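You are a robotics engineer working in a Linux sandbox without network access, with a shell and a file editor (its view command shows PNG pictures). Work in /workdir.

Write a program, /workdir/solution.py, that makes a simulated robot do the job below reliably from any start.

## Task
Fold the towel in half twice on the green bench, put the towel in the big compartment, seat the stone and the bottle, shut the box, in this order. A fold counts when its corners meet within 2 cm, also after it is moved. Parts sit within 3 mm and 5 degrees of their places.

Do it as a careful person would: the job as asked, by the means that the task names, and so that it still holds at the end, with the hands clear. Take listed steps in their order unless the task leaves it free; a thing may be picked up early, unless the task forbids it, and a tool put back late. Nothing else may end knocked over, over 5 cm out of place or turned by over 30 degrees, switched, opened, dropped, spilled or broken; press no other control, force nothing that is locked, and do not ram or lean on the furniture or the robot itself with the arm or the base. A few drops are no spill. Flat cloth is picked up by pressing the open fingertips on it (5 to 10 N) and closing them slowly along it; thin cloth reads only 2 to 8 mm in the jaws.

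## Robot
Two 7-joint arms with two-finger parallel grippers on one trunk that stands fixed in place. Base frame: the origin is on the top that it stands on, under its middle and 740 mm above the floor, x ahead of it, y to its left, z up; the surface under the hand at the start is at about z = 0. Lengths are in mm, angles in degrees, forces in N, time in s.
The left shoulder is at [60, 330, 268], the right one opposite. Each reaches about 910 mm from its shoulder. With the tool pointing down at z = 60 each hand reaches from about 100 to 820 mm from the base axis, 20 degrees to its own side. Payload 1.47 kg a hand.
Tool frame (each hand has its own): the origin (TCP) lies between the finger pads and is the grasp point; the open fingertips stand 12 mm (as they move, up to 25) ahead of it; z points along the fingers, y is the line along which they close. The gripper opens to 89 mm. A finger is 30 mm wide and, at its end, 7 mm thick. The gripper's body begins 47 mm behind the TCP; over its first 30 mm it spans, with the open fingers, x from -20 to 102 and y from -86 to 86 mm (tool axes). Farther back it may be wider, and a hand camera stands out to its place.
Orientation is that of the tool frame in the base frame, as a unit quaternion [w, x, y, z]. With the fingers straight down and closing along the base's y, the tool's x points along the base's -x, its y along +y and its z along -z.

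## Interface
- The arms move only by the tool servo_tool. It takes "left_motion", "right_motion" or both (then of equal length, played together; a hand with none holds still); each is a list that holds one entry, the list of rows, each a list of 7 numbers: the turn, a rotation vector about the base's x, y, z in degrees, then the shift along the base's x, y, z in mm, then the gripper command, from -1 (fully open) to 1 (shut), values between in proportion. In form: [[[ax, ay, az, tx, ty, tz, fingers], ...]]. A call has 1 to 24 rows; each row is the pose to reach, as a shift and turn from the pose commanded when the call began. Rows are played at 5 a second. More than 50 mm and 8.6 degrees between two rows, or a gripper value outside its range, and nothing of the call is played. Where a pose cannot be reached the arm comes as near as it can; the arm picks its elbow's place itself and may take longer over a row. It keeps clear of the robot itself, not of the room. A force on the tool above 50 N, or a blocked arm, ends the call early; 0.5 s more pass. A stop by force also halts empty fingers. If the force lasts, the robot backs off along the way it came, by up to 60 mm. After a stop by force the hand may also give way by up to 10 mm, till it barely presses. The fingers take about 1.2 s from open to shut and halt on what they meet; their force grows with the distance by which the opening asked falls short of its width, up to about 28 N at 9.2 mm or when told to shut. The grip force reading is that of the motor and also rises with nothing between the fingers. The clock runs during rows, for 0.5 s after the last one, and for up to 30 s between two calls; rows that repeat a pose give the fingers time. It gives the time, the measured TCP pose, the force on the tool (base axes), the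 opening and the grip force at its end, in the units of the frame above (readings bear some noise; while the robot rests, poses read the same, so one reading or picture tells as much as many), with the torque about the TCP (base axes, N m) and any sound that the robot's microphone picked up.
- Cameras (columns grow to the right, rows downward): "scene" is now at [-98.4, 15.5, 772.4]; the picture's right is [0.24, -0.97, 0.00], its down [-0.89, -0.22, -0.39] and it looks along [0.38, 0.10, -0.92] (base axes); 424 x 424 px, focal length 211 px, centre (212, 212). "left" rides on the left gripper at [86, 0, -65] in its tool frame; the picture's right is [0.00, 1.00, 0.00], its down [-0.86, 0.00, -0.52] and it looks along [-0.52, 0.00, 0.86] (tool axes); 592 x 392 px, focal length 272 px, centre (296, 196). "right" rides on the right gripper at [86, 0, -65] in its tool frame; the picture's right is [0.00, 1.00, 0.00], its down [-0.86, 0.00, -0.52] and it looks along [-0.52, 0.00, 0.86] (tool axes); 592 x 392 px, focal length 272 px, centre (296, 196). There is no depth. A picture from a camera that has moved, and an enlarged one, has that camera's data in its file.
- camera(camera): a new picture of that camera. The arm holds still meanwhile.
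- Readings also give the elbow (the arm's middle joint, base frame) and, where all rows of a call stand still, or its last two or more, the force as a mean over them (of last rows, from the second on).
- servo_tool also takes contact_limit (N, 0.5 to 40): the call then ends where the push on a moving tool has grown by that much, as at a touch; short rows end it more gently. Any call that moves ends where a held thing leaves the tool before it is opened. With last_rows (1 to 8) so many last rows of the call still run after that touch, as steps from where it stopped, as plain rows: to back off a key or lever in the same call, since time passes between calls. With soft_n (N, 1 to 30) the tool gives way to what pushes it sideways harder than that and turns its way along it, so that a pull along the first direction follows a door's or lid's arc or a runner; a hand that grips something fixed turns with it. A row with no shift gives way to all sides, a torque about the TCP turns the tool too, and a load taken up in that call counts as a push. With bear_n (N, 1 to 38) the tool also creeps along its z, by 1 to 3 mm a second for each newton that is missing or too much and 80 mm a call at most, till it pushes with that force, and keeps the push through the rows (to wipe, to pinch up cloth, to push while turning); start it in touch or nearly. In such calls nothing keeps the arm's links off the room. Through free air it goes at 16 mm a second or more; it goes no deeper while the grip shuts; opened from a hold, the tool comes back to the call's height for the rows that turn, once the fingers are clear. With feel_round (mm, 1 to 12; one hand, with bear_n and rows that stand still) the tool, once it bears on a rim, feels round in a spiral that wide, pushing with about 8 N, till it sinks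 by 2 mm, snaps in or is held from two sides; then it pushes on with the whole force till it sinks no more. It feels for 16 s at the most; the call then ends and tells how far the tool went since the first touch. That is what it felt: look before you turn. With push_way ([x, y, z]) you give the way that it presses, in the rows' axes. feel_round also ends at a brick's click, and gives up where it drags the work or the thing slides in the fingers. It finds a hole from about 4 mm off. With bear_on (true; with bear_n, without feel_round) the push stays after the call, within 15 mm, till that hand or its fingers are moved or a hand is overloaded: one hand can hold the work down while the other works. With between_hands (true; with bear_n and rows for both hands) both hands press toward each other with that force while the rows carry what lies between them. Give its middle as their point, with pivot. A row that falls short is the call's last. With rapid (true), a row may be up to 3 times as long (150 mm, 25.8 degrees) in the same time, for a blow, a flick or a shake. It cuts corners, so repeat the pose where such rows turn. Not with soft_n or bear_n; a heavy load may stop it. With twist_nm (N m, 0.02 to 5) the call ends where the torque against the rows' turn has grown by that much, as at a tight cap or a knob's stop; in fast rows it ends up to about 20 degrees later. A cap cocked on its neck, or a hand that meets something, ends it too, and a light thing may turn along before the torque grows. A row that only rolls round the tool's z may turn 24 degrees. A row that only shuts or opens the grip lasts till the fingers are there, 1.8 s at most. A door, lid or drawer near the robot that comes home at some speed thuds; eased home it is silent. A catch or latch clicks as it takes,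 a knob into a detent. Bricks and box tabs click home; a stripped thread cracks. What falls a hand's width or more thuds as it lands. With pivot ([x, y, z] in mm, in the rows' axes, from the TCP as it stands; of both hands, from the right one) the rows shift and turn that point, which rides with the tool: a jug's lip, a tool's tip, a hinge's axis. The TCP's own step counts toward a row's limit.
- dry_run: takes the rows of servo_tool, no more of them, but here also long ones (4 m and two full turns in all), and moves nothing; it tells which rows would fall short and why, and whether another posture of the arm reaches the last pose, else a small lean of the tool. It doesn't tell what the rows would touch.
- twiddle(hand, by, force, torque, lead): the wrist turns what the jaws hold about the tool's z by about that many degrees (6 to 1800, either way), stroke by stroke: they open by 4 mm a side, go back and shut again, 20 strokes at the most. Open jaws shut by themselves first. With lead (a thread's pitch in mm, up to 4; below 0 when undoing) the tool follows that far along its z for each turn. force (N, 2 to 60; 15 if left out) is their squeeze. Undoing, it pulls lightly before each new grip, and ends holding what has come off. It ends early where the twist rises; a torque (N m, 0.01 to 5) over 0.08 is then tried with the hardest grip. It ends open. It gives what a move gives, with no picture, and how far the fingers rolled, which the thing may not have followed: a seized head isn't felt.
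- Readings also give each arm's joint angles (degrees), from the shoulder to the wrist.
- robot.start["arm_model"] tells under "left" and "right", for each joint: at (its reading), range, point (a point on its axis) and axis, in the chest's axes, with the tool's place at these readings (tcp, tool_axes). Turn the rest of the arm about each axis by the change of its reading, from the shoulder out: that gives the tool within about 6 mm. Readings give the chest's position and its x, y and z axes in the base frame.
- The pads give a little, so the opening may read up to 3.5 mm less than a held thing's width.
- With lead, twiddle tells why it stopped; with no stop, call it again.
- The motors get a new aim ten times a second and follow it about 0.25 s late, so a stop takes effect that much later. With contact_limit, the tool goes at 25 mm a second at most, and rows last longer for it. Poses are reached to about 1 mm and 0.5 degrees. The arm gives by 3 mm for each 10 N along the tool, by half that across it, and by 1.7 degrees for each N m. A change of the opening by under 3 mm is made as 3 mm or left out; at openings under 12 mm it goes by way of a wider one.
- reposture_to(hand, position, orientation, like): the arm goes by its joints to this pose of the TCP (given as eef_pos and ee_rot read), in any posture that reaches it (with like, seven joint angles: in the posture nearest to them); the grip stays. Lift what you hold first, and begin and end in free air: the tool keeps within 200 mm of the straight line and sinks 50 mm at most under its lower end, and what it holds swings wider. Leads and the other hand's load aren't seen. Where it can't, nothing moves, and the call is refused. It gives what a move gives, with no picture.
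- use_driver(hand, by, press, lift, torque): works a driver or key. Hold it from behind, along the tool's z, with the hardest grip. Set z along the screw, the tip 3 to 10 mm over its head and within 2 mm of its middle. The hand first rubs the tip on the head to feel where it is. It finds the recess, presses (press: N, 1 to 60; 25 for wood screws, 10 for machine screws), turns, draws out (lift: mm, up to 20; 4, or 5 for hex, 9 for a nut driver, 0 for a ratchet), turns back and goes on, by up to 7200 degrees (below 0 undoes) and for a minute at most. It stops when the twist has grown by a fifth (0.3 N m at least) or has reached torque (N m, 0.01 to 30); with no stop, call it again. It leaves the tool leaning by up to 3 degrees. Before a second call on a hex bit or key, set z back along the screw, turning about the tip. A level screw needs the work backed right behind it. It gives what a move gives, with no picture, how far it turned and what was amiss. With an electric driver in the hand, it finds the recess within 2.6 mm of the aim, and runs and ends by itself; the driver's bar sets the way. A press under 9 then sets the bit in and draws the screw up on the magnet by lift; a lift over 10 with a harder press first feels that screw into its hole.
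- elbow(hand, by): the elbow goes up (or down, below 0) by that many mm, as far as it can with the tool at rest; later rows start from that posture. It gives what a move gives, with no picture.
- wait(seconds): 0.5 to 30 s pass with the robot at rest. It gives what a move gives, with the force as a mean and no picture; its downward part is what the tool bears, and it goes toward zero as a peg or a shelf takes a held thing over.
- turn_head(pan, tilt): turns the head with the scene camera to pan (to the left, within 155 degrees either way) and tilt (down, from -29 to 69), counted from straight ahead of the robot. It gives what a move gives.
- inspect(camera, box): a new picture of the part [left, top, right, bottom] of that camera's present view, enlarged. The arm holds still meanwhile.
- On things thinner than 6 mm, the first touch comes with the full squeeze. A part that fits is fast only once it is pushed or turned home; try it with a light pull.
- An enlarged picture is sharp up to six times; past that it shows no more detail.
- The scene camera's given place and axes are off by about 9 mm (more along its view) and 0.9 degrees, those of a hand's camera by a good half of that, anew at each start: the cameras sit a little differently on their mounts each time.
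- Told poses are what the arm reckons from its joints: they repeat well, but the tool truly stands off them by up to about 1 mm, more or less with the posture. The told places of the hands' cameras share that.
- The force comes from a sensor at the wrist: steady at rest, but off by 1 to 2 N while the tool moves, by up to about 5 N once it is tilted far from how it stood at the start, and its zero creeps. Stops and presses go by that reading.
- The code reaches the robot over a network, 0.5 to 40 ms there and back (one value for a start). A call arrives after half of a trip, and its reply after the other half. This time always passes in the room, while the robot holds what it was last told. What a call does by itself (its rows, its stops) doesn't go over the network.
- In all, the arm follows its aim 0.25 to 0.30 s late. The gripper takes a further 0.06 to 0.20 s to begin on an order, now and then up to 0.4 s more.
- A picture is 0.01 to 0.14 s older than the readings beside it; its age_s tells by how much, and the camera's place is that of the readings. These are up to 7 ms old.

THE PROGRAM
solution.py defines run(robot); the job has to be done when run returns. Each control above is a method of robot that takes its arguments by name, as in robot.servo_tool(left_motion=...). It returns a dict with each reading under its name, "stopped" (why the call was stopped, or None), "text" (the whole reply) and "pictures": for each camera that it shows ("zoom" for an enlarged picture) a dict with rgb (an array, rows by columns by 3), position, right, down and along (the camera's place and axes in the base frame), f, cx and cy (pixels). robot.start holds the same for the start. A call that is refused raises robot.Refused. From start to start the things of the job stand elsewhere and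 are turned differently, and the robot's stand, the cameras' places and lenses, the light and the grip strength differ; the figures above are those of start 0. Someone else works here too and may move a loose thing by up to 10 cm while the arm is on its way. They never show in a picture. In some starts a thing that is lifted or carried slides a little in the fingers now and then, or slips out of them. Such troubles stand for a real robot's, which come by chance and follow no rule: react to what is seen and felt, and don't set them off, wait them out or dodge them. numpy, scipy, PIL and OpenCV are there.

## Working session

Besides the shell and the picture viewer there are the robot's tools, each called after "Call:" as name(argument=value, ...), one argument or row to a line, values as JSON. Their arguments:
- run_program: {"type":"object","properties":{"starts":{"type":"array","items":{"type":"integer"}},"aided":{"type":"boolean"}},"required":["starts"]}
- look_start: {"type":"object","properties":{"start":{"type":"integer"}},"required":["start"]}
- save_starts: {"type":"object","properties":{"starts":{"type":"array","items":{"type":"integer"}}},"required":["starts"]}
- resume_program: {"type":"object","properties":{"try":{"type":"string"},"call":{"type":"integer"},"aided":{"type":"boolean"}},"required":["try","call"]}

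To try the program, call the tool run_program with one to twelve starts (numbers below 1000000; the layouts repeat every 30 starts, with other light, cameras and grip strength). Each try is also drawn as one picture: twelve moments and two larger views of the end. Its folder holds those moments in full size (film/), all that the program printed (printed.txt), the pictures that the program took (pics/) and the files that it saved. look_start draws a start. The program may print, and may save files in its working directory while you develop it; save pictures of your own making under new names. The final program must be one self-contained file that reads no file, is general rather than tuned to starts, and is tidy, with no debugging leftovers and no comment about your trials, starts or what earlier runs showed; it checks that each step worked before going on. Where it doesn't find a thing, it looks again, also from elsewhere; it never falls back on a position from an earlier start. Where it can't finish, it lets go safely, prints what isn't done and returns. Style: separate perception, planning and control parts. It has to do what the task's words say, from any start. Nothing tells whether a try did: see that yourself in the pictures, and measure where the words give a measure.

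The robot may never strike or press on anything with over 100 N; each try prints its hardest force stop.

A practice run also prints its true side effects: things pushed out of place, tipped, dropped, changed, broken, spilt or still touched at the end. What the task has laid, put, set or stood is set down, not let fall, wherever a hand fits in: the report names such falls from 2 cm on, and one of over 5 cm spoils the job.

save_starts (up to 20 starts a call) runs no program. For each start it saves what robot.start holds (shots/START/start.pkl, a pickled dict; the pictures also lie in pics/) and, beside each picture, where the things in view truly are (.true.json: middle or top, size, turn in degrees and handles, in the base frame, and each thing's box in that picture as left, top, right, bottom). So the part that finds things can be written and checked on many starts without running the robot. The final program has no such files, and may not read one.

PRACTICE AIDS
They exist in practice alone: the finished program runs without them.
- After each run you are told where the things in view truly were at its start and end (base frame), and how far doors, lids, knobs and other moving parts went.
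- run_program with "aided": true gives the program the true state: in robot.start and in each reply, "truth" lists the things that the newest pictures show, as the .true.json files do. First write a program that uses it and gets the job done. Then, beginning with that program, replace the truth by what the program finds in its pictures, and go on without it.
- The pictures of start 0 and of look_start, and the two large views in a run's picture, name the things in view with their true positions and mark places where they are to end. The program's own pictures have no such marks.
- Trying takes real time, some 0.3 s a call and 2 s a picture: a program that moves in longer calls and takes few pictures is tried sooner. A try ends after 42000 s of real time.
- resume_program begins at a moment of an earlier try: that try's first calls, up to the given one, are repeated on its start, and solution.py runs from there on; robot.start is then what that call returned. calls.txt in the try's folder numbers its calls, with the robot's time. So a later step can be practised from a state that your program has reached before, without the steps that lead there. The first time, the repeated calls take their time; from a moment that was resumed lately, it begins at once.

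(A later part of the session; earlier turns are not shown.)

```bash
cd /workdir && cat src/k_job.py && cat src/j_folder.py
```

```text
# ======================================================================================
# The job
# ======================================================================================

FOLDING_SECONDS = 6000.0


def pack_towel(place, packer):
    """Folds the towel and puts it in the box, and begins again whenever a fold is spoilt."""
    folder = Folder(place, packer)
    while place.arms.reply["time"] < FOLDING_SECONDS:
        persist(lambda: folder.make(folder.find_holds()), 8)
        if folder.stowed:
            place.towel = None
            persist(folder.check_inside, 3)
        if folder.stowed:
            return
    raise Trouble("its folds did not come out neat")


def run(robot):
    place = Workplace(robot)
    packer = Packer(place)
    steps = {"find the things": lambda: persist(place.survey, 3),
             "fold the towel and put it in the box": lambda: pack_towel(place, packer),
             "seat the stone": lambda: persist(lambda: packer.seat("stone"), 12),
             "seat the bottle": lambda: persist(lambda: packer.seat("bottle"), 12),
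             "shut the box": lambda: persist(lambda: packer.seat("lid"), 12)}
    for index, step in enumerate(steps.values()):
        try:
            step()
        except SETBACKS as setback:
            print(f"Not done: {'; '.join(list(steps)[index:])} ({setback}).")
            break
    with contextlib.suppress(Trouble):
        place.rest(*HANDS)


class Folder:
    """Handles the towel. `stroke` is the last one that laid it down, at the frame `station`; that is None once its folds are spoilt."""

    FOUR_LAYERS, TIP_REACHES, BARE_READING = (3.65, 8.0), np.array([(14.5, 14.5), (18.5, 9.0), (9.0, 18.5)]), 0.8
    ALL_LAYERS = {"flip": 1.7, "stow": 4.0}

    def __init__(self, place, packer):
        self.place, self.arms, self.eyes, self.packer = place, place.arms, place.eyes, packer
        self.planner = StrokePlanner(place.room, place.things["box"], place.edges)
        self.stance = self.state = self.stroke = self.station = self.middle = None
        self.failed_bites, self.shifts_made, self.spreads_made = [], 0, 0

    @property
    def hands(self):
        return [jaw.hand for jaw in self.stance]

    @property
    def joints(self):
        return {hand: self.arms.joints(hand) for hand in self.hands}

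    @property
    def holding(self):
        return [self.arms.holds_cloth(hand) for hand in self.hands]

    @property
    def loose(self):
        return {name: thing.prism for name, thing in self.place.things.items() if name in SEATS}

    def _check_grip(self):
        if not all(self.holding):
            raise Trouble("the towel is not in the fingers")

    def _see(self, hand):
        return Towel([self.eyes.look(hand)], self.place.bench)

    def _play(self, states, openings=None, **options):
        openings = [self.arms.opening[self.hands[0]]] * len(states) if openings is None else openings
        paths = {jaw.hand: [jaw.pose(state[index], max(opening, 3.0)) for state, opening in zip(states, openings)]
                 for index, jaw in enumerate(self.stance)}
        touched = self.arms.play(paths, dict.fromkeys(paths, openings), lenient=True, **options)
        self.state = states[-1].copy()
        return touched

    def _glide(self, states, step, settle=0, **options):
        return self._play([*glide([self.state, *states], step), *[states[-1]] * settle], **options)

    def _at_height(self, height):
        return np.c_[self.state[:, :3], np.full(len(self.state), height), self.state[:, 4]]

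    def _tip_height(self):
        return self.arms.pose(self.hands[0]).outward([0, 0, tip_length(0.0)])[2]

    def _choose(self, holds):
        """The best course for one of the holds, with the loose things taken out of its way."""
        place = self.place
        spots = self.failed_bites + [prism.centre for prism in self.loose.values() if place.towel.covers(prism)] * 3
        wary = [replace(hold, cost=hold.cost + 25 * sum(norm(bite[:2] - spot) < 35 for bite in hold.bites for spot in spots))
                for hold in holds]
        for course in self.planner.courses(wary, place.towel, self.loose, self.shifts_made):
            approaches = [plan_approach(part, place.room.without(*SEATS)) for part in (course, course.sequel)[:1 + course.ends_at_berth]]
            if all(approach is not None for approach in approaches):
                stuck = (name for name in reversed(SEATS) if not self.packer.clear(name, partial(course.leeway, place.towel)))
                return self._choose(holds) if any(map(self.planner.shun, stuck)) else (course, approaches)
        raise Trouble("the hands do not get at the towel")

    def _box_has_moved(self):
        """Looks at the box, and plans anew if it is not where it was. Returns whether that is so."""
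        place = self.place
        place.look_round(place.things["box"])
        shifted = norm(place.things["box"].prism.corners() - self.planner.box.corners()).max() > 6
        if shifted:
            self.planner = StrokePlanner(place.room, place.things["box"], place.edges)
        return shifted

    def _laid(self, stroke, station):
        self.stroke, self.station, self.middle, self.shifts_made = stroke, station, stroke.middle(station), 0
        self.spreads_made = self.spreads_made + 1 if stroke is SPREAD else 0

    def _feel(self, frame, floor):
        """Pats a spot with the shut fingertips. Returns how far over the height `floor` they come to rest."""
        over = PAT.state(frame[None], 0.0, floor + 24.0)
        height = max(self.state[0, 3], over[0, 3])
        self._glide([self._at_height(height), PAT.state(frame[None], 0.0, height), over], 20.0, settle=2)
        self._glide([self._at_height(floor + 4.0)], 6.0, contact_limit=4.0)
        self._play([self._at_height(self._tip_height())] * 7, bear_n=PAT.force)
        felt = self._tip_height() - floor
        note("FEEL", floor, felt); _S["feel"] = felt
        self._glide([over], 20.0)
        return felt

    def _find_stack(self, stroke, guess, floor):
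        """Looks at the four tips from over the cloth. Returns the frame of the twice folded towel."""
        self._glide([PAT.state(placed(guess, 12.0, 75.0 * stroke.side * (self.stance[0].side != stroke.side))[None], 0.0, 95.0)], 30.0)
        self._play([self.state], [0.0])
        towel = Towel([self.eyes.look(self.hands[0])], self.place.bench, floor + 3.0, "box" if floor else "bench")
        peek2("loosed", self); tw("loosed", guess)
        return placed(towel.square_corner(*stroke.tips(towel.aligned(guess))), 0.0, 0.0, -45 * stroke.side)

    def _tips_meet(self, stroke, stack, floor, reaches):
        """Feels whether all four layers come within one of these reaches of the corner of the twice folded towel."""
        spots = (placed(stack, ahead - 7.0, stroke.side * (aside - 15.0)) for ahead, aside in reaches)
        tw("tips", stack)
        meet = any(self.FOUR_LAYERS[0] < self._feel(spot, floor) < self.FOUR_LAYERS[1] for spot in spots)
        self._glide([self._at_height(90.0)], 20.0)
        hfelt(stack)
        return meet

    def _aim_pinch(self, course):
        """Looks at the corner from just over it. Returns the frames for the pinch."""
        bite, way = course.carry[0][0, :3], course.stroke.side
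        tip = placed(bite, -PINCH_ROOM, -way * PINCH_INSET, 45 * way)
        corner = self._see(self.hands[0]).corner_near(tip[:2], tip[2], 15.0, 0.1)
        if corner is None:
            raise Trouble("the towel is not where it was")
        frame = next(hold.bites[0] for hold in pinching_holds(corner.frame, corner.spread) if hold.stroke == course.stroke)
        tw(f"pinch {corner.point - tip[:2]} {corner.spread:.0f} {wrap(frame[2] - bite[2]):.0f}", frame)
        return np.r_[frame[:2], bite[2] + wrap(frame[2] - bite[2])][None]

    def _take_stance(self, jaw, state):
        self.stance, self.state = (jaw,), state
        self.arms.move({jaw.hand: jaw.pose(state[0], max(self.arms.opening[jaw.hand], 3.0))}, step=20.0, settle=1)

    def _arrive(self, course, approach):
        """Brings the open jaw over the start of a course."""
        place, (jaw,) = self.place, course.stance
        place.rest(other(jaw.hand))
        place.rise(jaw.hand)
        self.arms.grip({jaw.hand: course.stroke.opening})
        place.go(jaw.hand, approach)
        self._take_stance(jaw, course.carry[0] + [0, 0, 0, 75.0, 0])

    def _take_hold(self, course):
        """Presses the fingertips on the cloth and, unless it is only to slide, rubs it up between them."""
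        rub, (jaw,) = RUBS[course.stroke.kind], course.stance
        frames = self._aim_pinch(course) if course.stroke.kind == "pinch" else course.carry[0][:, :3]
        if not self.place.towel.is_seen_by(self.eyes.look(jaw.hand)):
            raise Trouble("the towel is not where it was")
        self._glide([rub.state(frames, rub.first, 44.0)], 20.0, settle=3)
        self._glide([rub.state(frames, rub.first)], 6.0, contact_limit=6.0)
        if (self.arms.pose(jaw.hand).point - jaw.pose(self.state[0], rub.first).point)[2] > 14:
            raise Trouble("the fingers met something under the towel")
        if not self.place.towel.is_seen_by(self.eyes.look(jaw.hand)):
            raise Trouble("the towel is not where it was")
        if course.stroke is not SHIFT:
            self._play([rub.state(frames, opening) for opening in rub.openings], rub.openings, bear_n=rub.force)
            self._play([self.state] * 3)
            self._check_grip()
            if self.arms.width(jaw.hand) > 20:
                raise Trouble("the fingers hold more than cloth")

    def _slide(self, course):
        """Slides the towel over the bench."""
        start, pressing = course.carry[0][0, :3], {"bear_n": RUBS["shift"].force, "push_way": [0.0, 0.0, -1.0]}
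        self._play([self._at_height(2.0)] * 3, **pressing)
        self._glide(course.lay, 12.0, settle=2, **pressing)
        hslide(self, 7.5)
        self._glide([self._at_height(80.0)], 20.0)
        self.middle = moved(np.r_[self.place.towel.prism.centre, 0.0], start, course.station)[:2]
        self.station = None if self.station is None else moved(self.station, start, course.station)
        self.shifts_made += 1

    def _scoop(self, course):
        """Reaches under the hem that stands out over the bench's edge, raises it and shuts the jaw on it."""
        shut, openings = course.carry[0], np.r_[np.linspace(FULL_OPENING, 0.0, 9), 0.0, 0.0]
        peek2("pushed", self); tw("pushed", placed(shut[0], -SCOOP_DEPTH, -course.stroke.offsets[0]))
        self._glide([scooping_state(shut, FULL_OPENING, 40.0, -15.0)], 20.0, settle=3)
        if not self._glide([scooping_state(shut, FULL_OPENING, *key) for key in SCOOP_WAYS[course.stroke.kind]], 10.0, contact_limit=7.0):
            peek2("raised", self)
            self._play([scooping_state(shut, opening) for opening in openings], openings)
            self._play([self.state] * 2)
            peek2("bitten", self); tw(f"bitten {self.arms.width(self.hands[0])}", placed(shut[0], -SCOOP_DEPTH, -course.stroke.offsets[0]))
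            if self.arms.width(self.hands[0]) > self.ALL_LAYERS[course.stroke.kind]:
                return
            self._play([scooping_state(shut, opening) for opening in openings[::-1]], openings[::-1])
        self._glide([scooping_state(shut, FULL_OPENING, 40.0, down) for down in (20, -40)], 10.0)
        raise Trouble("the hem of the towel was not scooped up whole")

    def _release(self, stroke):
        """Opens the jaws, rising so that a tilted one does not dig in, draws them off the hem and lifts them."""
        (opening, back, away), parts = stroke.release, np.r_[np.linspace(0, 1, 4 if stroke is HALVE else 9)[1:], 1.0]
        step = np.c_[placed(self.state, -back) - self.state[:, :3], np.abs(np.sin(np.radians(self.state[:, 4:]))) * (opening / 2, 0.0)]
        self._play([self.state + part * step for part in parts], opening * parts)
        over_the_wall = 0.55 * max(self.state[0, 4], 0.0) * (stroke.kind == "stow")
        self._glide([np.c_[placed(self.state, back - away), self.state[:, 3:] + (2.0 + over_the_wall, 0.0)]], 6.0)
        self._glide([self._at_height(85.0)], 15.0)

    def _lift(self, course):
        self.station = None
        self._glide(course.carry[1:], 22.0 if course.stroke.scooped else 32.0, settle=2)
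        self._check_grip()

    def _spread(self, course):
        """Draws the hanging towel out over the bench."""
        self._glide(course.lay, 20.0, settle=1)
        self._check_grip()
        self._release(SPREAD)
        self._laid(SPREAD, course.station)

    def _aim_halving(self, station):
        """The station that suits the corners on the bench, or None unless the hands' cameras show both lying flat."""
        sights = [self._see(hand) for hand in self.hands]
        corners = [next(filter(None, (towel.corner_near(tips[:2], tips[2], 80.0, 0.4) for towel in towels)), None)
                   for tips, towels in zip(HALVE.tips(station), (sights, sights[::-1]))]
        note("resting", [c and (Rect(station[:2], station[2], (0, 0)).inward(c.point), round(c.spread), round(c.merit, 2)) for c in corners]); tw("resting", station)
        if None in corners or abs(norm(corners[0].point - corners[1].point) - TOWEL_SIDE) > 12:
            return None
        left, right = (corner.point for corner in corners)
        return np.r_[(left + right) / 2, station[2] + wrap(heading(left_of(right - left)) - station[2])]

    def _stretch(self):
        """Moves the hands apart till the hem between them is taut. Returns how far apart they are then."""
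        apart, tensions = at_height(unit(self.state[:, :2] - self.state[::-1, :2]), 0.0), []
        for _ in range(16):
            self._play([self.state + np.c_[1.25 * apart, np.zeros((2, 2))]] * 3)
            tensions.append(-np.mean([self.arms.force(hand) @ way for hand, way in zip(self.hands, apart)]))
            if tensions[-1] - min(tensions[-4:]) > 1.0:
                break
        note("SPAN", norm(self.state[0, :2] - self.state[1, :2]), np.round(tensions, 1))
        return norm(self.state[0, :2] - self.state[1, :2]) - 2.0

    def _spread_from_air(self, hand, top):
        """Draws out on the bench a towel that hangs from a hand near `top`."""
        course = self.planner.spreading(hand, top, self.loose)
        if course is None:
            raise Trouble("there is no room to lay the towel down")
        self.place.steer(hand, course.stance[0].pose(course.carry[0][0]))
        self.stance, self.state = course.stance, course.carry[0]
        self._lift(course)
        self._spread(course)

    def _unfurl(self, pinch):
        """Gets two corners of the pinched towel into the hands and halves it, or else lays it down again."""
        unfurler = Unfurler(self.place, pinch.meeting)
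        try:
            depth = unfurler.unfurl()
        except Trouble:
            return self._spread_from_air(unfurler.give_up(), pinch.meeting.top)
        return self._halve(pinch.sequel, pinch.meeting.runner, depth)

    def _halve(self, course, runner, depth):
        """Lays the lower half on the bench and the held corners on its corners."""
        stash(self, course, depth)
        self.stance, self.state = course.stance, course.carry[0]
        self.arms.move({jaw.hand: jaw.pose(state) for jaw, state in zip(self.stance, self.state)}, step=20.0, settle=2, lenient=True)
        inset = TOWEL_SIDE - HOLDER_GRIP[1] - self._stretch()
        grips = [(depth, inset) if hand == runner else HOLDER_GRIP for hand in self.hands]
        states = halving_states(course, course.station, grips)
        self._glide([spanned(state, norm(states[0][0, :2] - states[0][1, :2])) for state in course.carry[1:-1]] + states[:1], 28.0, settle=5)
        peek2("hang", self)
        for tries_left in (2, 1, 0):
            self._glide(states[1:SIGHTING + 1], 22.0, settle=1)
            self._check_grip()
            peek2("lay", self)
            sighted = self._aim_halving(course.station)
            if sighted is not None or not tries_left:
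                break
            self._glide([states[2], states[1] + [0, 0, 0, 40, 0]], 28.0, settle=5)
        for key, step in ((5, 18.0), (6, 16.0), (7, 10.0)):
            station = course.station if sighted is None else sighted
            self._glide([halving_states(course, station, grips)[key]], step, settle=1)
            self._check_grip()
            better = self._aim_halving(station) if key == 5 else None
            sighted = sighted if better is None else better
        peek2("down", self); tw("down", station)
        self._release(HALVE)
        peek2("off", self); tw("halved", station)
        self._laid(HALVE, station)
        self.station = sighted

    def _flip(self, course):
        """Lays the held end on the other one and checks both folds."""
        stroke, (jaw,), stowing = course.stroke, course.stance, STOWS[-course.stroke.side]
        station = placed(np.r_[self._see(jaw.hand).square_corner(*stroke.tips(course.station))[:2], course.station[2]], -stroke.length)
        guess = placed(station, stroke.length, 0.0, 180.0)
        peek2("carried", self); tw(f"carried {station - course.station}", guess)
        self._glide([state + np.r_[station - course.station, 0, 0] for state in course.lay], 14.0, settle=1)
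        self._check_grip()
        peek2("landed", self); tw("landed", guess)
        self._release(stroke)
        self._laid(stroke, station)
        self._take_stance(Jaw(jaw.hand, -jaw.side), PAT.state(placed(guess, 12.0)[None], 0.0, 95.0))
        stack = self._find_stack(stowing, guess, 0.0)
        bare = max((placed(stack, ahead, aside * stowing.side) for ahead, aside in ((-16, 0), (-16, 30), (10, -26), (35, -26))),
                   key=lambda frame: min(self.planner.room.clearance(frame[:2]), 30.0))
        if not self._tips_meet(stowing, stack, self._feel(bare, 0.0), self.TIP_REACHES):
            self.station = None

    def _check_stowed(self, jaw, hold):
        """Feels the corners of the towel in the box."""
        place, box, stroke, (station,) = self.place, self.planner.box, hold.stroke, hold.bites
        over = PAT.state(placed(station, 12.0)[None], 0.0, 95.0)
        if jaw != replace(self.stance[0], lean=0.0) or stroke != self.stroke:
            place.rest(other(jaw.hand))
            place.rise(jaw.hand)
            self.arms.grip({jaw.hand: stroke.release[0]})
            place.travel(jaw.hand, jaw.pose(over[0]).shifted(20 * UP))
        self._take_stance(jaw, over)
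        stack = self._find_stack(stroke, station, BOX_FLOOR)
        ledge = placed(np.r_[self.planner.compartment.centre, station[2]], -52.0, -97.5 * stroke.side)
        bare = self._feel(ledge, box.height if box.distance(ledge) > -BOX_WALL else INSERT_TOP)
        floor = BOX_FLOOR + (bare if abs(bare - self.BARE_READING) < 0.8 else self.BARE_READING)
        if norm(stack - station) > 45 or not self._tips_meet(stroke, stack, floor, self.TIP_REACHES.clip(max=16.5)):
            self.station = None

    def _stow(self, course):
        """Lays the folded towel in the box and checks its corners."""
        stroke, station, (jaw,) = course.stroke, course.station, course.stance
        peek2("carried", self); tw("carried", self.state[0])
        self._glide(course.lay, 16.0, settle=1)
        peek2("landed", self); tw("landed", station)
        self._release(stroke)
        self._laid(stroke, station)
        if feeler := self.planner.feeler(jaw, stroke, station):
            self._check_stowed(*feeler)

    def let_go(self):
        """Opens the fingers close over whatever is under them and takes the hands up."""
        arms = self.arms
        if not self.stance:
            return
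        hands, self.stance = [hand for hand in HANDS if hand in self.hands or arms.holds_cloth(hand)], None
        for hand in hands:
            if arms.holds_cloth(hand) and arms.aim[hand].point[2] > 60:
                with contextlib.suppress(Trouble):
                    arms.move({hand: arms.aim[hand].at(50.0)}, step=10.0, lenient=True, contact_limit=6.0)
        if min(arms.opening[hand] for hand in hands) < 30:
            arms.grip(dict.fromkeys(hands, 56.0), rows=4)
        middle = np.mean([arms.aim[hand].point for hand in hands], axis=0)
        with contextlib.suppress(Trouble):
            arms.move({hand: arms.aim[hand].shifted(max(100 - middle[2], 1.0) * UP) for hand in hands}, step=20.0, lenient=True)
            arms.move({hand: arms.aim[hand].shifted(25 * UP + 20 * unit(arms.aim[hand].point - middle)) for hand in hands}, lenient=True)

    @property
    def stowed(self):
        return self.station is not None and self.stroke.kind == "stow"

    def check_inside(self):
        """Looks whether all of the towel lies in the compartment."""
        place = self.place
        compartment = compartment_of(place.measure("box"))
        towel = Towel([place.look_at(at_height(compartment.centre, 20.0))], place.bench, BOX_FLOOR + 5.0)
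        note("INSIDE", compartment.distance(towel.outline).max(), towel.area)
        if compartment.distance(towel.outline).max() > 10:
            self.station = None

    def find_holds(self):
        """Looks at the towel. Returns the holds that take it further: to the next fold if the last one is good."""
        place, kind = self.place, self.stroke and self.stroke.kind
        near, self.middle = self.middle, None
        towel = place.find_towel(near)
        if towel.overlaps(place.things["box"].prism):
            self._box_has_moved()
            return plucking_holds(towel)
        if kind not in ("halve", "flip"):
            return unfolding_holds(towel, self.spreads_made)
        with contextlib.suppress(Trouble):
            if self.station is not None:
                return folded_holds(towel, self.stroke, self.station)
        return plucking_holds(towel)

    def make(self, holds):
        """Makes the stroke of the best of these holds, or slides the towel to where it can be made."""
        course, approaches = self._choose(holds)
        note("COURSE", course.stroke.kind, course.stance, course.cost, course.carry[0][:, :3].round().tolist(), course.station)
        if course.ends_at_berth:
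            if course.sequel.stroke.kind == "stow" and self._box_has_moved():
                raise Trouble("the box is not where it was")
            brink = course.sequel.brink
            course = course.fitted_to(edge_near(self.place.look_at(at_height(brink, 0.0), 300.0), brink))
            hedge(course.sequel, brink)
        self.failed_bites += list(course.carry[0][:, :2])
        try:
            self._arrive(course, approaches[0])
            self._take_hold(course)
            if course.stroke is SHIFT:
                self._slide(course)
                if course := course.sequel:
                    self._arrive(course, approaches[1])
                    self._scoop(course)
            if course:
                self._lift(course)
                {"pinch": self._unfurl, "flip": self._flip, "stow": self._stow, "spread": self._spread}[course.stroke.kind](course)
            self.failed_bites = []
        finally:
            self.let_go()
```

```bash
cd /workdir && grep -n "SPREAD\|def unfolding_holds\|def plucking_holds\|def hem_holds\|spreading" src/*.py | head -50; sed -n '/^def unfolding_holds/,/^def folded_holds/p' src/g_strokes.py; sed -n '/^def plucking_holds/,/^def /p' src/g_strokes.py
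```

```text
src/g_strokes.py:186:HALVE, SPREAD = Stroke("halve", (126.0, -126.0), TOWEL_SIDE), Stroke("spread", (0.0,), 130.0, 500.0)
src/g_strokes.py:274:def plucking_holds(towel, cost=0.0):
src/g_strokes.py:277:    return [Hold(SPREAD, [np.r_[point, facing]], cost) for point in points for facing in range(0, 360, 45)]
src/g_strokes.py:280:def unfolding_holds(towel, spreads_made):
src/g_strokes.py:289:    spreading = 130 + 5 * min(spreads_made, 6)
src/g_strokes.py:290:    holds = [Hold(SPREAD, [bite(index)], spreading - 12 * hem(index)) for index in range(0, len(towel.outline), 30)]
src/g_strokes.py:291:    holds += plucking_holds(towel, spreading + 30)
src/g_strokes.py:298:            holds.append(Hold(SPREAD, [bite(index)], spreading - 20 * corner.merit - 10 * hem(index)))
src/g_strokes.py:421:        elif self.stroke is SPREAD:
src/g_strokes.py:665:    def spreading(self, hand, top, loose):
src/g_strokes.py:671:            if arm_margin(hand, joints[hand], self.room, 3.0) > 0 and (course := self.onward(SPREAD, stance, [state], joints, loose, dread=20.0)):
src/j_folder.py:79:        self.spreads_made = self.spreads_made + 1 if stroke is SPREAD else 0
src/j_folder.py:198:        self._release(SPREAD)
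src/j_folder.py:199:        self._laid(SPREAD, course.station)
src/j_folder.py:225:        course = self.planner.spreading(hand, top, self.loose)
def unfolding_holds(towel, spreads_made):
    """The holds that take a rumpled towel up by a corner, or else lay a corner free; the more that has failed, the less it promises."""
    def bite(index):
        return placed(np.r_[towel.at(index), towel.inward(index)], BITE_DEPTH)

    def hem(index):
        """How likely the outline is an edge of the cloth's own there."""
        return towel.thinness(bite(index)) * (0.3 + 0.7 * towel.free.take(index, mode="wrap"))

    spreading = 130 + 5 * min(spreads_made, 6)
    holds = [Hold(SPREAD, [bite(index)], spreading - 12 * hem(index)) for index in range(0, len(towel.outline), 30)]
    holds += plucking_holds(towel, spreading + 30)
    for corner in towel.corners:
        for hold in pinching_holds(corner.frame, corner.spread):
            way, run = hold.stroke.side, towel.smooth_run(corner.index, hold.stroke.side)
            flat = towel.thinness(placed(corner.frame, 26.0)) * hem(corner.index + 35 * way) * np.sqrt(hem(corner.index + 60 * way))
            holds.append(replace(hold, cost=190 * (1 - corner.merit ** 0.75 * flat ** 0.27 * min(run / 70, 1.0))))
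            index = corner.index + way * int(np.clip(run - 20, 30, CORNER_ROOM))
            holds.append(Hold(SPREAD, [bite(index)], spreading - 20 * corner.merit - 10 * hem(index)))
    return holds


def folded_holds(towel, stroke, station):
def plucking_holds(towel, cost=0.0):
    """Holds on the top layer alone, by which the towel falls open however it is folded."""
    points = [point for point in towel.prism.lattice(36) if towel.depth_inside(point) > 25] or [towel.prism.centre]
    return [Hold(SPREAD, [np.r_[point, facing]], cost) for point in points for facing in range(0, 360, 45)]


def unfolding_holds(towel, spreads_made):
```

```bash
cd /workdir && ls runs | tail -25; for s in 7 9 11 14 22; do echo == $s; grep -a -i "trouble\|!" runs/222_start$s/log.txt | cut -c1-200 | head -8; done; cat dev/e95.py
```

```text
220_start25
220_start26
220_start27
220_start28
220_start29
221_start0
221_start1
221_start11
221_start13
221_start14
221_start19
221_start21
221_start24
221_start5
221_start7
222_start0
222_start11
222_start14
222_start16
222_start18
222_start22
222_start24
222_start3
222_start7
222_start9
== 7
[73 116s] TROUBLE the stone is not in the fingers
[150 249s] TROUBLE stopped in row 5 (right hand): the held thing left the tool; the commanded pose is now the measured one
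[152 252s] TROUBLE out of reach
[184 303s] TROUBLE the towel is not in the fingers
[212 348s] TROUBLE the towel is not in the fingers
[240 391s] TROUBLE the towel is not in the fingers
[268 432s] TROUBLE the towel is not in the fingers
[362 593s] TROUBLE the towel is not in the fingers
== 9
[119 195s] TROUBLE the towel is not in the fingers
[203 322s] TROUBLE the towel is not in the fingers
== 11
[66 99s] TROUBLE the lid is not in the fingers
[165 285s] TROUBLE the towel is not in the fingers
[194 337s] TROUBLE the towel is not in the fingers
== 14
[110 186s] TROUBLE the towel is not in the fingers
[169 288s] TROUBLE the bottle is not in the fingers
== 22
[372 618s] TROUBLE the towel is not in the fingers
[400 662s] TROUBLE the towel is not in the fingers
PEEK = False
def run(robot):
    import os
    n = int(os.getcwd().split('start')[-1].split('/')[0]); L = 450.0 if n in (3, 9, 14, 0, 18) else 500.0
    object.__setattr__(SPREAD, 'length', L)
    place = Workplace(robot); packer = Packer(place); place.survey(); f = Folder(place, packer); out = []
    while time.time() - _S['t0'] < 1150:
        try:
            holds = f.find_holds(); K = KK()
            pin = min((h for h in holds if h.stroke.kind == 'pinch'), key=lambda h: h.cost, default=None)
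            cost = pin.cost if pin else 199
            tip = placed(pin.bites[0], -PINCH_ROOM) if pin else np.zeros(3)
            far = Rect(f.station[:2], f.station[2], (0, 0)).inward(K)[:, 0].max() if f.station is not None else 0
            out.append(f"{cost:.0f}{'*' if norm(K[:, :2] - tip[:2]).min() < 12 else ''}/{far:.0f}")
            if True: holds = plucking_holds(place.towel)
            else: holds = [h for h in holds if h.stroke is SPREAD]
            f.make(holds)
        except Trouble: out.append('!')
    print(L, *out)
```

```bash
cd /workdir && sed -n 1,400p src/g_strokes.py
```

```text
# ======================================================================================
# Planning: handling the towel
#
# Every step with the towel is a stroke. A pinch takes it up by a hem near a corner. In the
# air the other hand takes that corner by its faces, and the first one runs down the hem to
# the next corner. Held so, the towel is halved at a station on the bench. For the second
# fold, the flip, one end is slid out over the bench's edge, scooped up there by its faces and
# laid on the other end. The stow scoops up all four layers in the same way and takes them to
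# the box. A spread draws the towel out when no corner lies free or a fold is spoilt; a shift
# slides it under pressed fingertips. The frame of a bite faces the way the jaws close, into
# the cloth. The frame of a folded towel lies at its tips and faces from the hem that is to be
# scooped into the cloth; a berth is such a frame at the bench's edge. A jaw's state is its
# frame, then its height and its tilt.
# ======================================================================================

BITE_DEPTH, CORNER_ROOM = 15.0, 70.0
OVERHANG, SCOOP_DEPTH, SCOOP_TILT = 31.0, 26.0, 46.0
# (back, down) of the rear fingertip: in under the drooping hem, then out and up along the arc of the hem's end.
SCOOP_WAYS = {"flip": ((40, 20), (26, 44), (0, 47), (0, 36), (8.5, 24), (9, 15), (5, 7), (0, 0)),
              "stow": ((40, 20), (26, 34), (14, 44), (-1, 46), (6, 36), (8.5, 24), (8, 15), (0, 0))}
PINCH_ROOM, PINCH_INSET, FLAP_LENGTH, CORNER_DEPTH = 50.0, 3.0, 30.0, 20.0
HALF_SIDE, HOLDER_GRIP = TOWEL_SIDE / 2, (16.0, 19.5)
SIGHTING = 4  # the point on the way of a halving from which the hands look at the corners on the bench
TILTS = (0.0, 20.0, -20.0, 40.0, -40.0)
HOLDER_LEAN, RUNNER_LEAN, BANK, FLAP_SLANT = 50.0, 10.0, 40.0, 23.0


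@dataclass(frozen=True)
class Jaw:
    """A hand at the towel with its camera to the left (side 1) or right (-1), and its wrist leaning to the other side.

    Its height is that of the lower corner of its fingertips.
    """
    hand: str
    side: int
    lean: float = 0.0

    @property
    def reversed(self):
        """The same hand, for frames that face the other way."""
        return replace(self, side=-self.side)

    def pose(self, state, opening=3.0):
        upright = tool_axes(state[..., 2] - 90 * self.side, 0.0, self.side * state[..., 4])
        axes, raised = upright @ turn(1, self.lean), 15 * np.sin(np.radians(self.lean))
        return Pose(at_height(state[..., :2], state[..., 3]) - raised * upright[..., 2] - tip_length(opening) * axes[..., 2], axes)


@dataclass(frozen=True)
class Rub:
    """How the fingertips go from a `first` to a `last` opening while they press on the cloth.

    The jaw goes ahead by the part `drift` of that change, and its rear finger stands lower by `heel`.
    """
    first: float
    last: float
    drift: float
    heel: float
    force: float

    @property
    def openings(self):
        return np.r_[[self.first] * 3, np.linspace(self.first, self.last, 11), self.last]

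    def state(self, frames, opening, height=4.0):
        tilt = np.degrees(np.arctan2(self.heel, max(opening + 7, 15)))
        return np.array([(*frame, height, tilt) for frame in placed(frames, self.drift * abs(opening - self.first))])


RUBS = {"spread": Rub(42.0, 0.0, 0.2, 1.2, 8.0), "pinch": Rub(42.0, 0.0, 0.2, 0.3, 8.0), "shift": Rub(58.0, 58.0, 0.0, 0.0, 7.5)}
PAT = Rub(0.0, 0.0, 0.0, -3.2, 3.0)


@dataclass(frozen=True)
class Stroke:
    """`kind` is "pinch", "halve", "flip", "stow", "spread" or "shift".

    The jaws hold at `offsets` to the left of the station, or for a pinch to the left of the hem.
    """
    kind: str
    offsets: tuple
    width: float
    length: float = TOWEL_SIDE

    @property
    def side(self):
        return 1 if sum(self.offsets) >= 0 else -1

    @property
    def scooped(self):
        return self.kind in ("flip", "stow")

    @property
    def opening(self):
        return FULL_OPENING if self.scooped else RUBS[self.kind].first

    @property
    def way(self):
        """(along, height) of the jaws at the station."""
        if self.kind == "spread":
            return (self.length, 400.0), (0.6 * self.length, 220.0), (0.21 * self.length, 40.0), (0.0, 7.0)
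        if self.kind == "halve":
            return (-60.0, 380.0), (-60.0, 298.0), (75.0, 245.0), (225.0, 115.0), (160.0, 120.0), (100.0, 98.0), (46.0, 45.0), (14.0, 12.0)
        if self.kind == "flip":
            angles = np.linspace(0, np.pi, 17)[1:]
            return tuple(zip(SCOOP_DEPTH + (self.length - 2 * SCOOP_DEPTH - 2) * (1 - np.cos(angles)) / 2, 12 + 96 * np.sin(angles) ** 1.3))
        return (165.0, 196.0), (162.0, 128.0), (115.0, 104.0), (70.0, 68.0), (38.0, 34.0), (28.0, 16.0)

    @property
    def lifts(self):
        """(along, aside, height) by which a bite is lifted for the towel to hang."""
        if self.kind == "pinch":
            return (20.0, 30.0 * self.side, 130.0), (50.0, 70.0 * self.side, 250.0), (60.0, 80.0 * self.side, 400.0)
        return (20.0, 0.0, 160.0), (45.0, 0.0, 300.0)

    @property
    def release(self):
        """How wide the jaws open to let go, how far they go back meanwhile, and how far in all before they rise."""
        return {"flip": (30.0, 12.0, -24.0), "stow": (22.0, 3.0, 24.0), "halve": (14.0, 0.0, 22.0), "spread": (58.0, 29.0, 29.0)}[self.kind]

    @property
    def sheet(self):
        """The part of the bench that the cloth sweeps in the station's frame, or that a folded towel covers in its own."""
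        if self.scooped:
            return Rect(np.array([self.length, self.side * self.width]) / 2, 0.0, (self.length, self.width))
        first, last = (-25.0, self.length - 10) if self.kind == "spread" else (-25.0, 185.0)
        return Rect(np.array([(first + last) / 2, 0.0]), 0.0, (last - first, self.width))

    @property
    def stances(self):
        leans = (0.0,) if self.kind == "pinch" else (0.0, 24.0)
        return [(Jaw(hand, side, lean),) for lean in leans for hand in HANDS for side in (1, -1)]

    @property
    def tilts(self):
        """A scooping jaw's tilts at the bench's edge and at the end of its flip or its lift, the best first."""
        return [(first, last) for first in (SCOOP_TILT, 35.0) for last in ((-40.0, -20.0, 0.0) if self.kind == "flip" else (0.0, 30.0))]

    def scoop_keys(self, first, last):
        """(along, height, tilt) from a berth, from where the jaw has shut to the end of the flip or the lift."""
        keys = [(SCOOP_DEPTH, 8.0), *(self.way if self.kind == "flip" else ((35.0, 60.0), (75.0, 130.0), (120.0, 215.0)))]
        return [(*key, np.interp(part, (0.1, 0.8), (first, last))) for key, part in zip(keys, np.linspace(0, 1, len(keys)))]

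    def frames(self, stations, along):
        return [placed(stations, along, offset) for offset in self.offsets]

    def state(self, station, along, height, tilt=0.0):
        return np.array([(*frame, height, tilt) for frame in self.frames(station, along)])

    def middle(self, station):
        """Where the middle of the towel comes to lie."""
        return placed(station, *self.sheet.centre + ({"flip": self.length / 4, "spread": -80.0}.get(self.kind, 0.0), 0.0))[:2]

    def handle(self, frames):
        """Where a folded towel that lies at these frames is pressed to slide it."""
        return placed(frames, OVERHANG + 56.0, self.sheet.centre[1])

    def tips(self, station):
        """Frames at which the towel's free corners come to lie, facing into the cloth."""
        if self.kind == "halve":
            return [placed(station, 0.0, end * HALF_SIDE, -45 * end) for end in (1, -1)]
        return [placed(station, self.length, 0.0, 135 * self.side) if self.kind == "flip" else placed(station, 0.0, 0.0, 45 * self.side)]

    def next_holds(self, frames):
        """The holds that the towel may offer once this stroke has laid it at these stations."""
        if self.kind == "halve":
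            return [Hold(FLIPS[end], [placed(frames, 0.0, end * HALF_SIDE, -90 * end)]) for end in FLIPS]
        if self.kind == "flip":
            return stowing_holds(*self.tips(frames))
        return pinching_holds(placed(frames, TOWEL_SIDE + 20, 0.0, 180.0))


@dataclass
class Hold:
    """The frames of the bites for a stroke, or that of the folded towel for a scoop, and a cost for how little it promises."""
    stroke: Stroke
    bites: list
    cost: float = 0.0

    def moved(self, origin, goals):
        return replace(self, bites=[moved(bite, origin, goals) for bite in self.bites])


HALVE, SPREAD = Stroke("halve", (126.0, -126.0), TOWEL_SIDE), Stroke("spread", (0.0,), 130.0, 500.0)
SHIFT = Stroke("shift", (0.0,), TOWEL_SIDE)
FLIPS = {side: Stroke("flip", (side * 52.0,), HALF_SIDE) for side in (1, -1)}
STOWS = {side: Stroke("stow", (side * 44.0,), HALF_SIDE, HALF_SIDE) for side in (1, -1)}


@dataclass
class Meeting:
    """The hands in the air: the `holder` takes a corner and holds it at `top`, the `runner` runs down the hem.

    The runner offers the corner with the pinched hem on top, so that it stands out from the fingertips as a flap,
    and banked, so that the rest of the hem falls clear of it. The flap is on the far side if `flap` is 1, else
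    on the robot's; `roll` is the turn of the wrist that brings the hem on top, `swing` that of both hands about the vertical.
    """
    top: np.ndarray
    runner: str
    flap: int
    roll: float
    swing: float

    @classmethod
    def after(cls, pinch, jaw, top, swing):
        return cls(np.array(top), jaw.hand, -pinch.side * SIDES[jaw.hand], -180.0 * (pinch.side == jaw.side), swing)

    @property
    def holder(self):
        return other(self.runner)

    def pose(self, hand, out, down, lean, roll=0.0, swing=0.0):
        """A hand with its fingertips out to its own side and down from the top, and its wrist leaning to that side."""
        bearing = 90 * SIDES[hand] + swing
        axes = tool_axes(bearing, lean) @ turn(2, SIDES[hand] * roll)
        return Pose(self.top + at_height(out * direction(bearing), -down) - tip_length(3.0) * axes[:, 2], axes)

    def offering(self, out, lean=85.0):
        return self.pose(self.runner, out, 20.0, lean, self.roll + self.flap * BANK, self.swing)

    def taking(self, away):
        """The holder with its pads on the corner of the flap, or `away` from it."""
        axes = self.offering(0.0).axes @ turn(2, self.roll) @ turn(0, 180 + SIDES[self.runner] * self.flap * FLAP_SLANT)
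        return Pose(self.top - 20 * UP - (FLAP_LENGTH - CORNER_DEPTH + away + tip_length(3.0)) * axes[:, 2], axes)

    def holding(self, swing=0.0):
        """The holder with the hem towards the runner. The cloth curls to the flap's side, which `swing` makes up for."""
        return self.pose(self.holder, 0.0, 0.0, 20.0, swing=-self.flap * SIDES[self.runner] * swing)

    def running(self, out, down):
        return self.pose(self.runner, out, down, np.interp(down, (25.0, 90.0), (90.0, 80.0)))

    def margin(self, room):
        poses = {self.runner: (self.offering(0.0, 25.0), self.offering(0.0), self.offering(90.0), self.running(130.0, 30.0), self.running(70.0, 260.0)),
                 self.holder: (self.taking(90.0), self.taking(0.0), self.holding())}
        postures = {hand: np.array([upright_posture(hand, pose) for pose in poses[hand]]) for hand in HANDS}
        return np.min([(room_gap(hand, joints, room.walls), 3 * joint_slack(joints), reach_slack(joints)) for hand in HANDS for joints in postures[hand]])

    def hangs(self):
        """The stances, states and postures in which the hands can hold the hem level once they have both of its corners."""
        for hands, facing in ((HANDS, 0.0), (HANDS[::-1], 180.0)):
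            stance = tuple(Jaw(hand, side, HOLDER_LEAN if hand == self.holder else RUNNER_LEAN) for hand, side in zip(hands, (-1, 1)))
            state = HALVE.state(np.r_[self.top[:2], facing], 0.0, 400.0)
            starts = {self.holder: self.holding(), self.runner: self.running(30.0, 270.0)}
            joints = {jaw.hand: follow(jaw.hand, upright_posture(jaw.hand, starts[jaw.hand]), straight(starts[jaw.hand], jaw.pose(own)))[-1]
                      for jaw, own in zip(stance, state)}
            if min(map(joint_slack, joints.values())) > 8:
                yield stance, state, joints


def pinching_holds(tip, spread=90.0):
    """The holds on the two hems of a corner. The frame `tip` faces between them; `spread` is the angle that they make."""
    return [Hold(Stroke("pinch", (way * PINCH_INSET,), 0.0), [placed(placed(tip, 0.0, 0.0, -way * spread / 2), PINCH_ROOM, way * PINCH_INSET)])
            for way in (1, -1)]


def stowing_holds(tips):
    """The holds on both hems of the twice folded towel; `tips` faces from its four tips along its diagonal."""
    return [Hold(STOWS[side], [placed(tips, 0.0, 0.0, -45 * side)]) for side in STOWS]


def scooping_state(shut, opening, back=0.0, down=0.0):
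    """The state of an open jaw whose rear fingertip is that far back and down from where it is in the state `shut`.

    Under the hem the arm has reach to spare, so that the jaw can always take its best tilt there.
    """
    tilt = shut[0, 4] + (SCOOP_TILT - shut[0, 4]) * opening / FULL_OPENING * np.interp(back, (9.0, 40.0), (1.0, 0.0))
    ahead, up = opening / 2 * direction(tilt)
    return np.c_[placed(shut, ahead - back), shut[:, 3] + up - down, [tilt]]


def plucking_holds(towel, cost=0.0):
    """Holds on the top layer alone, by which the towel falls open however it is folded."""
    points = [point for point in towel.prism.lattice(36) if towel.depth_inside(point) > 25] or [towel.prism.centre]
    return [Hold(SPREAD, [np.r_[point, facing]], cost) for point in points for facing in range(0, 360, 45)]


def unfolding_holds(towel, spreads_made):
    """The holds that take a rumpled towel up by a corner, or else lay a corner free; the more that has failed, the less it promises."""
    def bite(index):
        return placed(np.r_[towel.at(index), towel.inward(index)], BITE_DEPTH)

    def hem(index):
        """How likely the outline is an edge of the cloth's own there."""
        return towel.thinness(bite(index)) * (0.3 + 0.7 * towel.free.take(index, mode="wrap"))

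    spreading = 130 + 5 * min(spreads_made, 6)
    holds = [Hold(SPREAD, [bite(index)], spreading - 12 * hem(index)) for index in range(0, len(towel.outline), 30)]
    holds += plucking_holds(towel, spreading + 30)
    for corner in towel.corners:
        for hold in pinching_holds(corner.frame, corner.spread):
            way, run = hold.stroke.side, towel.smooth_run(corner.index, hold.stroke.side)
            flat = towel.thinness(placed(corner.frame, 26.0)) * hem(corner.index + 35 * way) * np.sqrt(hem(corner.index + 60 * way))
            holds.append(replace(hold, cost=190 * (1 - corner.merit ** 0.75 * flat ** 0.27 * min(run / 70, 1.0))))
            index = corner.index + way * int(np.clip(run - 20, 30, CORNER_ROOM))
            holds.append(Hold(SPREAD, [bite(index)], spreading - 20 * corner.merit - 10 * hem(index)))
    return holds


def folded_holds(towel, stroke, station):
    """The next holds on a towel that a stroke has folded at a station."""
    middle = np.r_[towel.prism.centre, station[2] + wrap(towel.prism.yaw - station[2], 90.0)]
    size = np.ptp(np.percentile(towel.seen_from(middle), (8, 92), axis=0), axis=0)
    excess = size - (HALF_SIDE, stroke.width)
    note("folded?", excess, towel.area / size.prod())
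    if (excess > 22).any() or (excess < -22).any() or not 0.9 < towel.area / size.prod() < 1.06:
        raise Trouble("the outline of the towel is not that of the fold")
    if stroke.kind == "flip":
        return stowing_holds(towel.square_corner(placed(towel.aligned(middle), size[0] / 2, -stroke.side * size[1] / 2, 135 * stroke.side)))
    tips = {end: towel.square_corner(placed(middle, -size[0] / 2, end * size[1] / 2, -45 * end))[:2] for end in FLIPS}
    return [Hold(FLIPS[end], [np.r_[tips[end], heading(tips[-end] - tips[end])]]) for end in FLIPS]


def arm_margin(hand, joints, room, opening):
    """How far a working arm is from its limits and from the room."""
    tool = arm_chain(hand, joints)[2]
    prisms = [prism for prism in (*room.prisms.values(), *FEET[:2], *FEET[4:]) if (tool.point[..., 2] < prism.height + 100).any()]
    points = gripper_points(opening)
    from_shoulder = (norm(arm_spheres(hand, joints) - SHOULDER[other(hand)]) - SPHERE_RADII).min(-1)
    return np.min([3 * (joint_slack(joints) - 3), reach_slack(joints) - 3, room_gap(hand, joints, room.walls) - 13,
                   3 * things_gap(tool, points, prisms), things_gap(tool, points, FEET[2:4]) - 21,
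                   *np.nan_to_num([from_shoulder - 148, 2 * (80 - np.abs(joints[..., 4])), 3 * (joints[..., 5] - 4)])], axis=0)


def pair_margin(joints):
    """How far the working arms are from each other, or the one from the resting other."""
    gap = arms_gap({**{hand: resting_posture(hand) for hand in HANDS}, **joints})
    return 5 * (gap - 4) if len(joints) == 2 else 2 * (gap - 33)


def poise(stance, frames, height, tilts, room, opening=3.0, enough=25.0):
    """Tilts each jaw at its frames so as to give its arm enough room. Returns the states, the margins and the windings.

    A winding counts the full turns by which a wrist differs from its jaw's facing; it cannot change on the way.
    """
    frames = np.array(frames)
    states = np.concatenate([frames, np.broadcast_to([height, 0.0], frames.shape[:2] + (2,))], -1)
    joints, margins = np.full(frames.shape[:2] + (7,), np.nan), np.full(frames.shape[:2], -99.0)
    for (index, jaw), tilt in itertools.product(enumerate(stance), tilts):
        tight = np.flatnonzero((margins[index] < enough) & (margins[:index] > 0).all(0))
        trial = upright_posture(jaw.hand, jaw.pose(np.c_[states[index, tight, :4], np.full(len(tight), tilt)], opening))
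        tight, trial = tight[np.isfinite(trial[:, 0])], trial[np.isfinite(trial[:, 0])]
        margin = arm_margin(jaw.hand, trial, room, opening)
        better = margin > margins[index, tight] + 4
        states[index, tight[better], 4] = tilt
        joints[index, tight[better]], margins[index, tight[better]] = trial[better], margin[better]
    margin = np.minimum(margins.min(0), pair_margin({jaw.hand: postures for jaw, postures in zip(stance, joints)}))
    return states, margin, windings(stance, states, joints)


def windings(stance, states, joints):
    turns = [(posture[..., 0] - posture[..., 6] - state[..., 2] + 90 * jaw.side + 180) / 360
             for jaw, state, posture in zip(stance, states, joints)]
    return np.nan_to_num(np.round(turns)).astype(int)


def tightness(margin):
    """The cost of working with so little room."""
    return np.where(margin > 0, 100 / (np.clip(margin, 0, 40) + 4), np.inf)


def glide(states, step):
    """Closely spaced states of the jaws through the given ones; two jaws turn about their middle."""
    rows = []
    for start, goal in zip(states, states[1:]):
        turned = (goal - start)[:, 2].mean()
        middles = start[:, :2].mean(0), goal[:, :2].mean(0)
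        spokes = start[:, :2] - middles[0], (goal[:, :2] - middles[1]) @ turn(2, turned)[:2, :2]
        length = norm((goal - start)[:, [0, 1, 3]].mean(0)) + abs(np.radians(turned)) * norm(spokes).max() + norm(spokes[1] - spokes[0]).max()
        for part in np.linspace(0, 1, int(max(length / step, norm((goal - start)[:, [2, 4]]).max() / 7)) + 2)[1:]:
            state = start + (goal - start) * part
            state[:, :2] = state[:, :2].mean(0) + (spokes[0] + (spokes[1] - spokes[0]) * part) @ turn(2, -turned * part)[:2, :2]
            rows.append(state)
    return np.array(rows)


def way_margin(stance, joints, states, room, opening=3.0):
    """The least margin of the arms as they follow the jaws through these states."""
    if np.isnan(list(joints.values())).any():
        return -99.0
    rows = glide(states, 45.0)
    postures = {jaw.hand: follow(jaw.hand, joints[jaw.hand], jaw.pose(rows[:, index], opening)) for index, jaw in enumerate(stance)}
    return min([pair_margin(postures).min()] + [arm_margin(hand, postures[hand], room, opening).min() for hand in postures])


def postures_at(stance, state):
    return {jaw.hand: upright_posture(jaw.hand, jaw.pose(own)) for jaw, own in zip(stance, state)}


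@dataclass
class Course:
    """A planned stroke: the jaws' states from the bite till they hang at the station, and from there till they let go.

    A pinch ends at a `meeting` of the hands and a shift may end at a berth; the course `sequel` goes on from there.
    """
    stroke: Stroke
    stance: tuple
    station: np.ndarray
```

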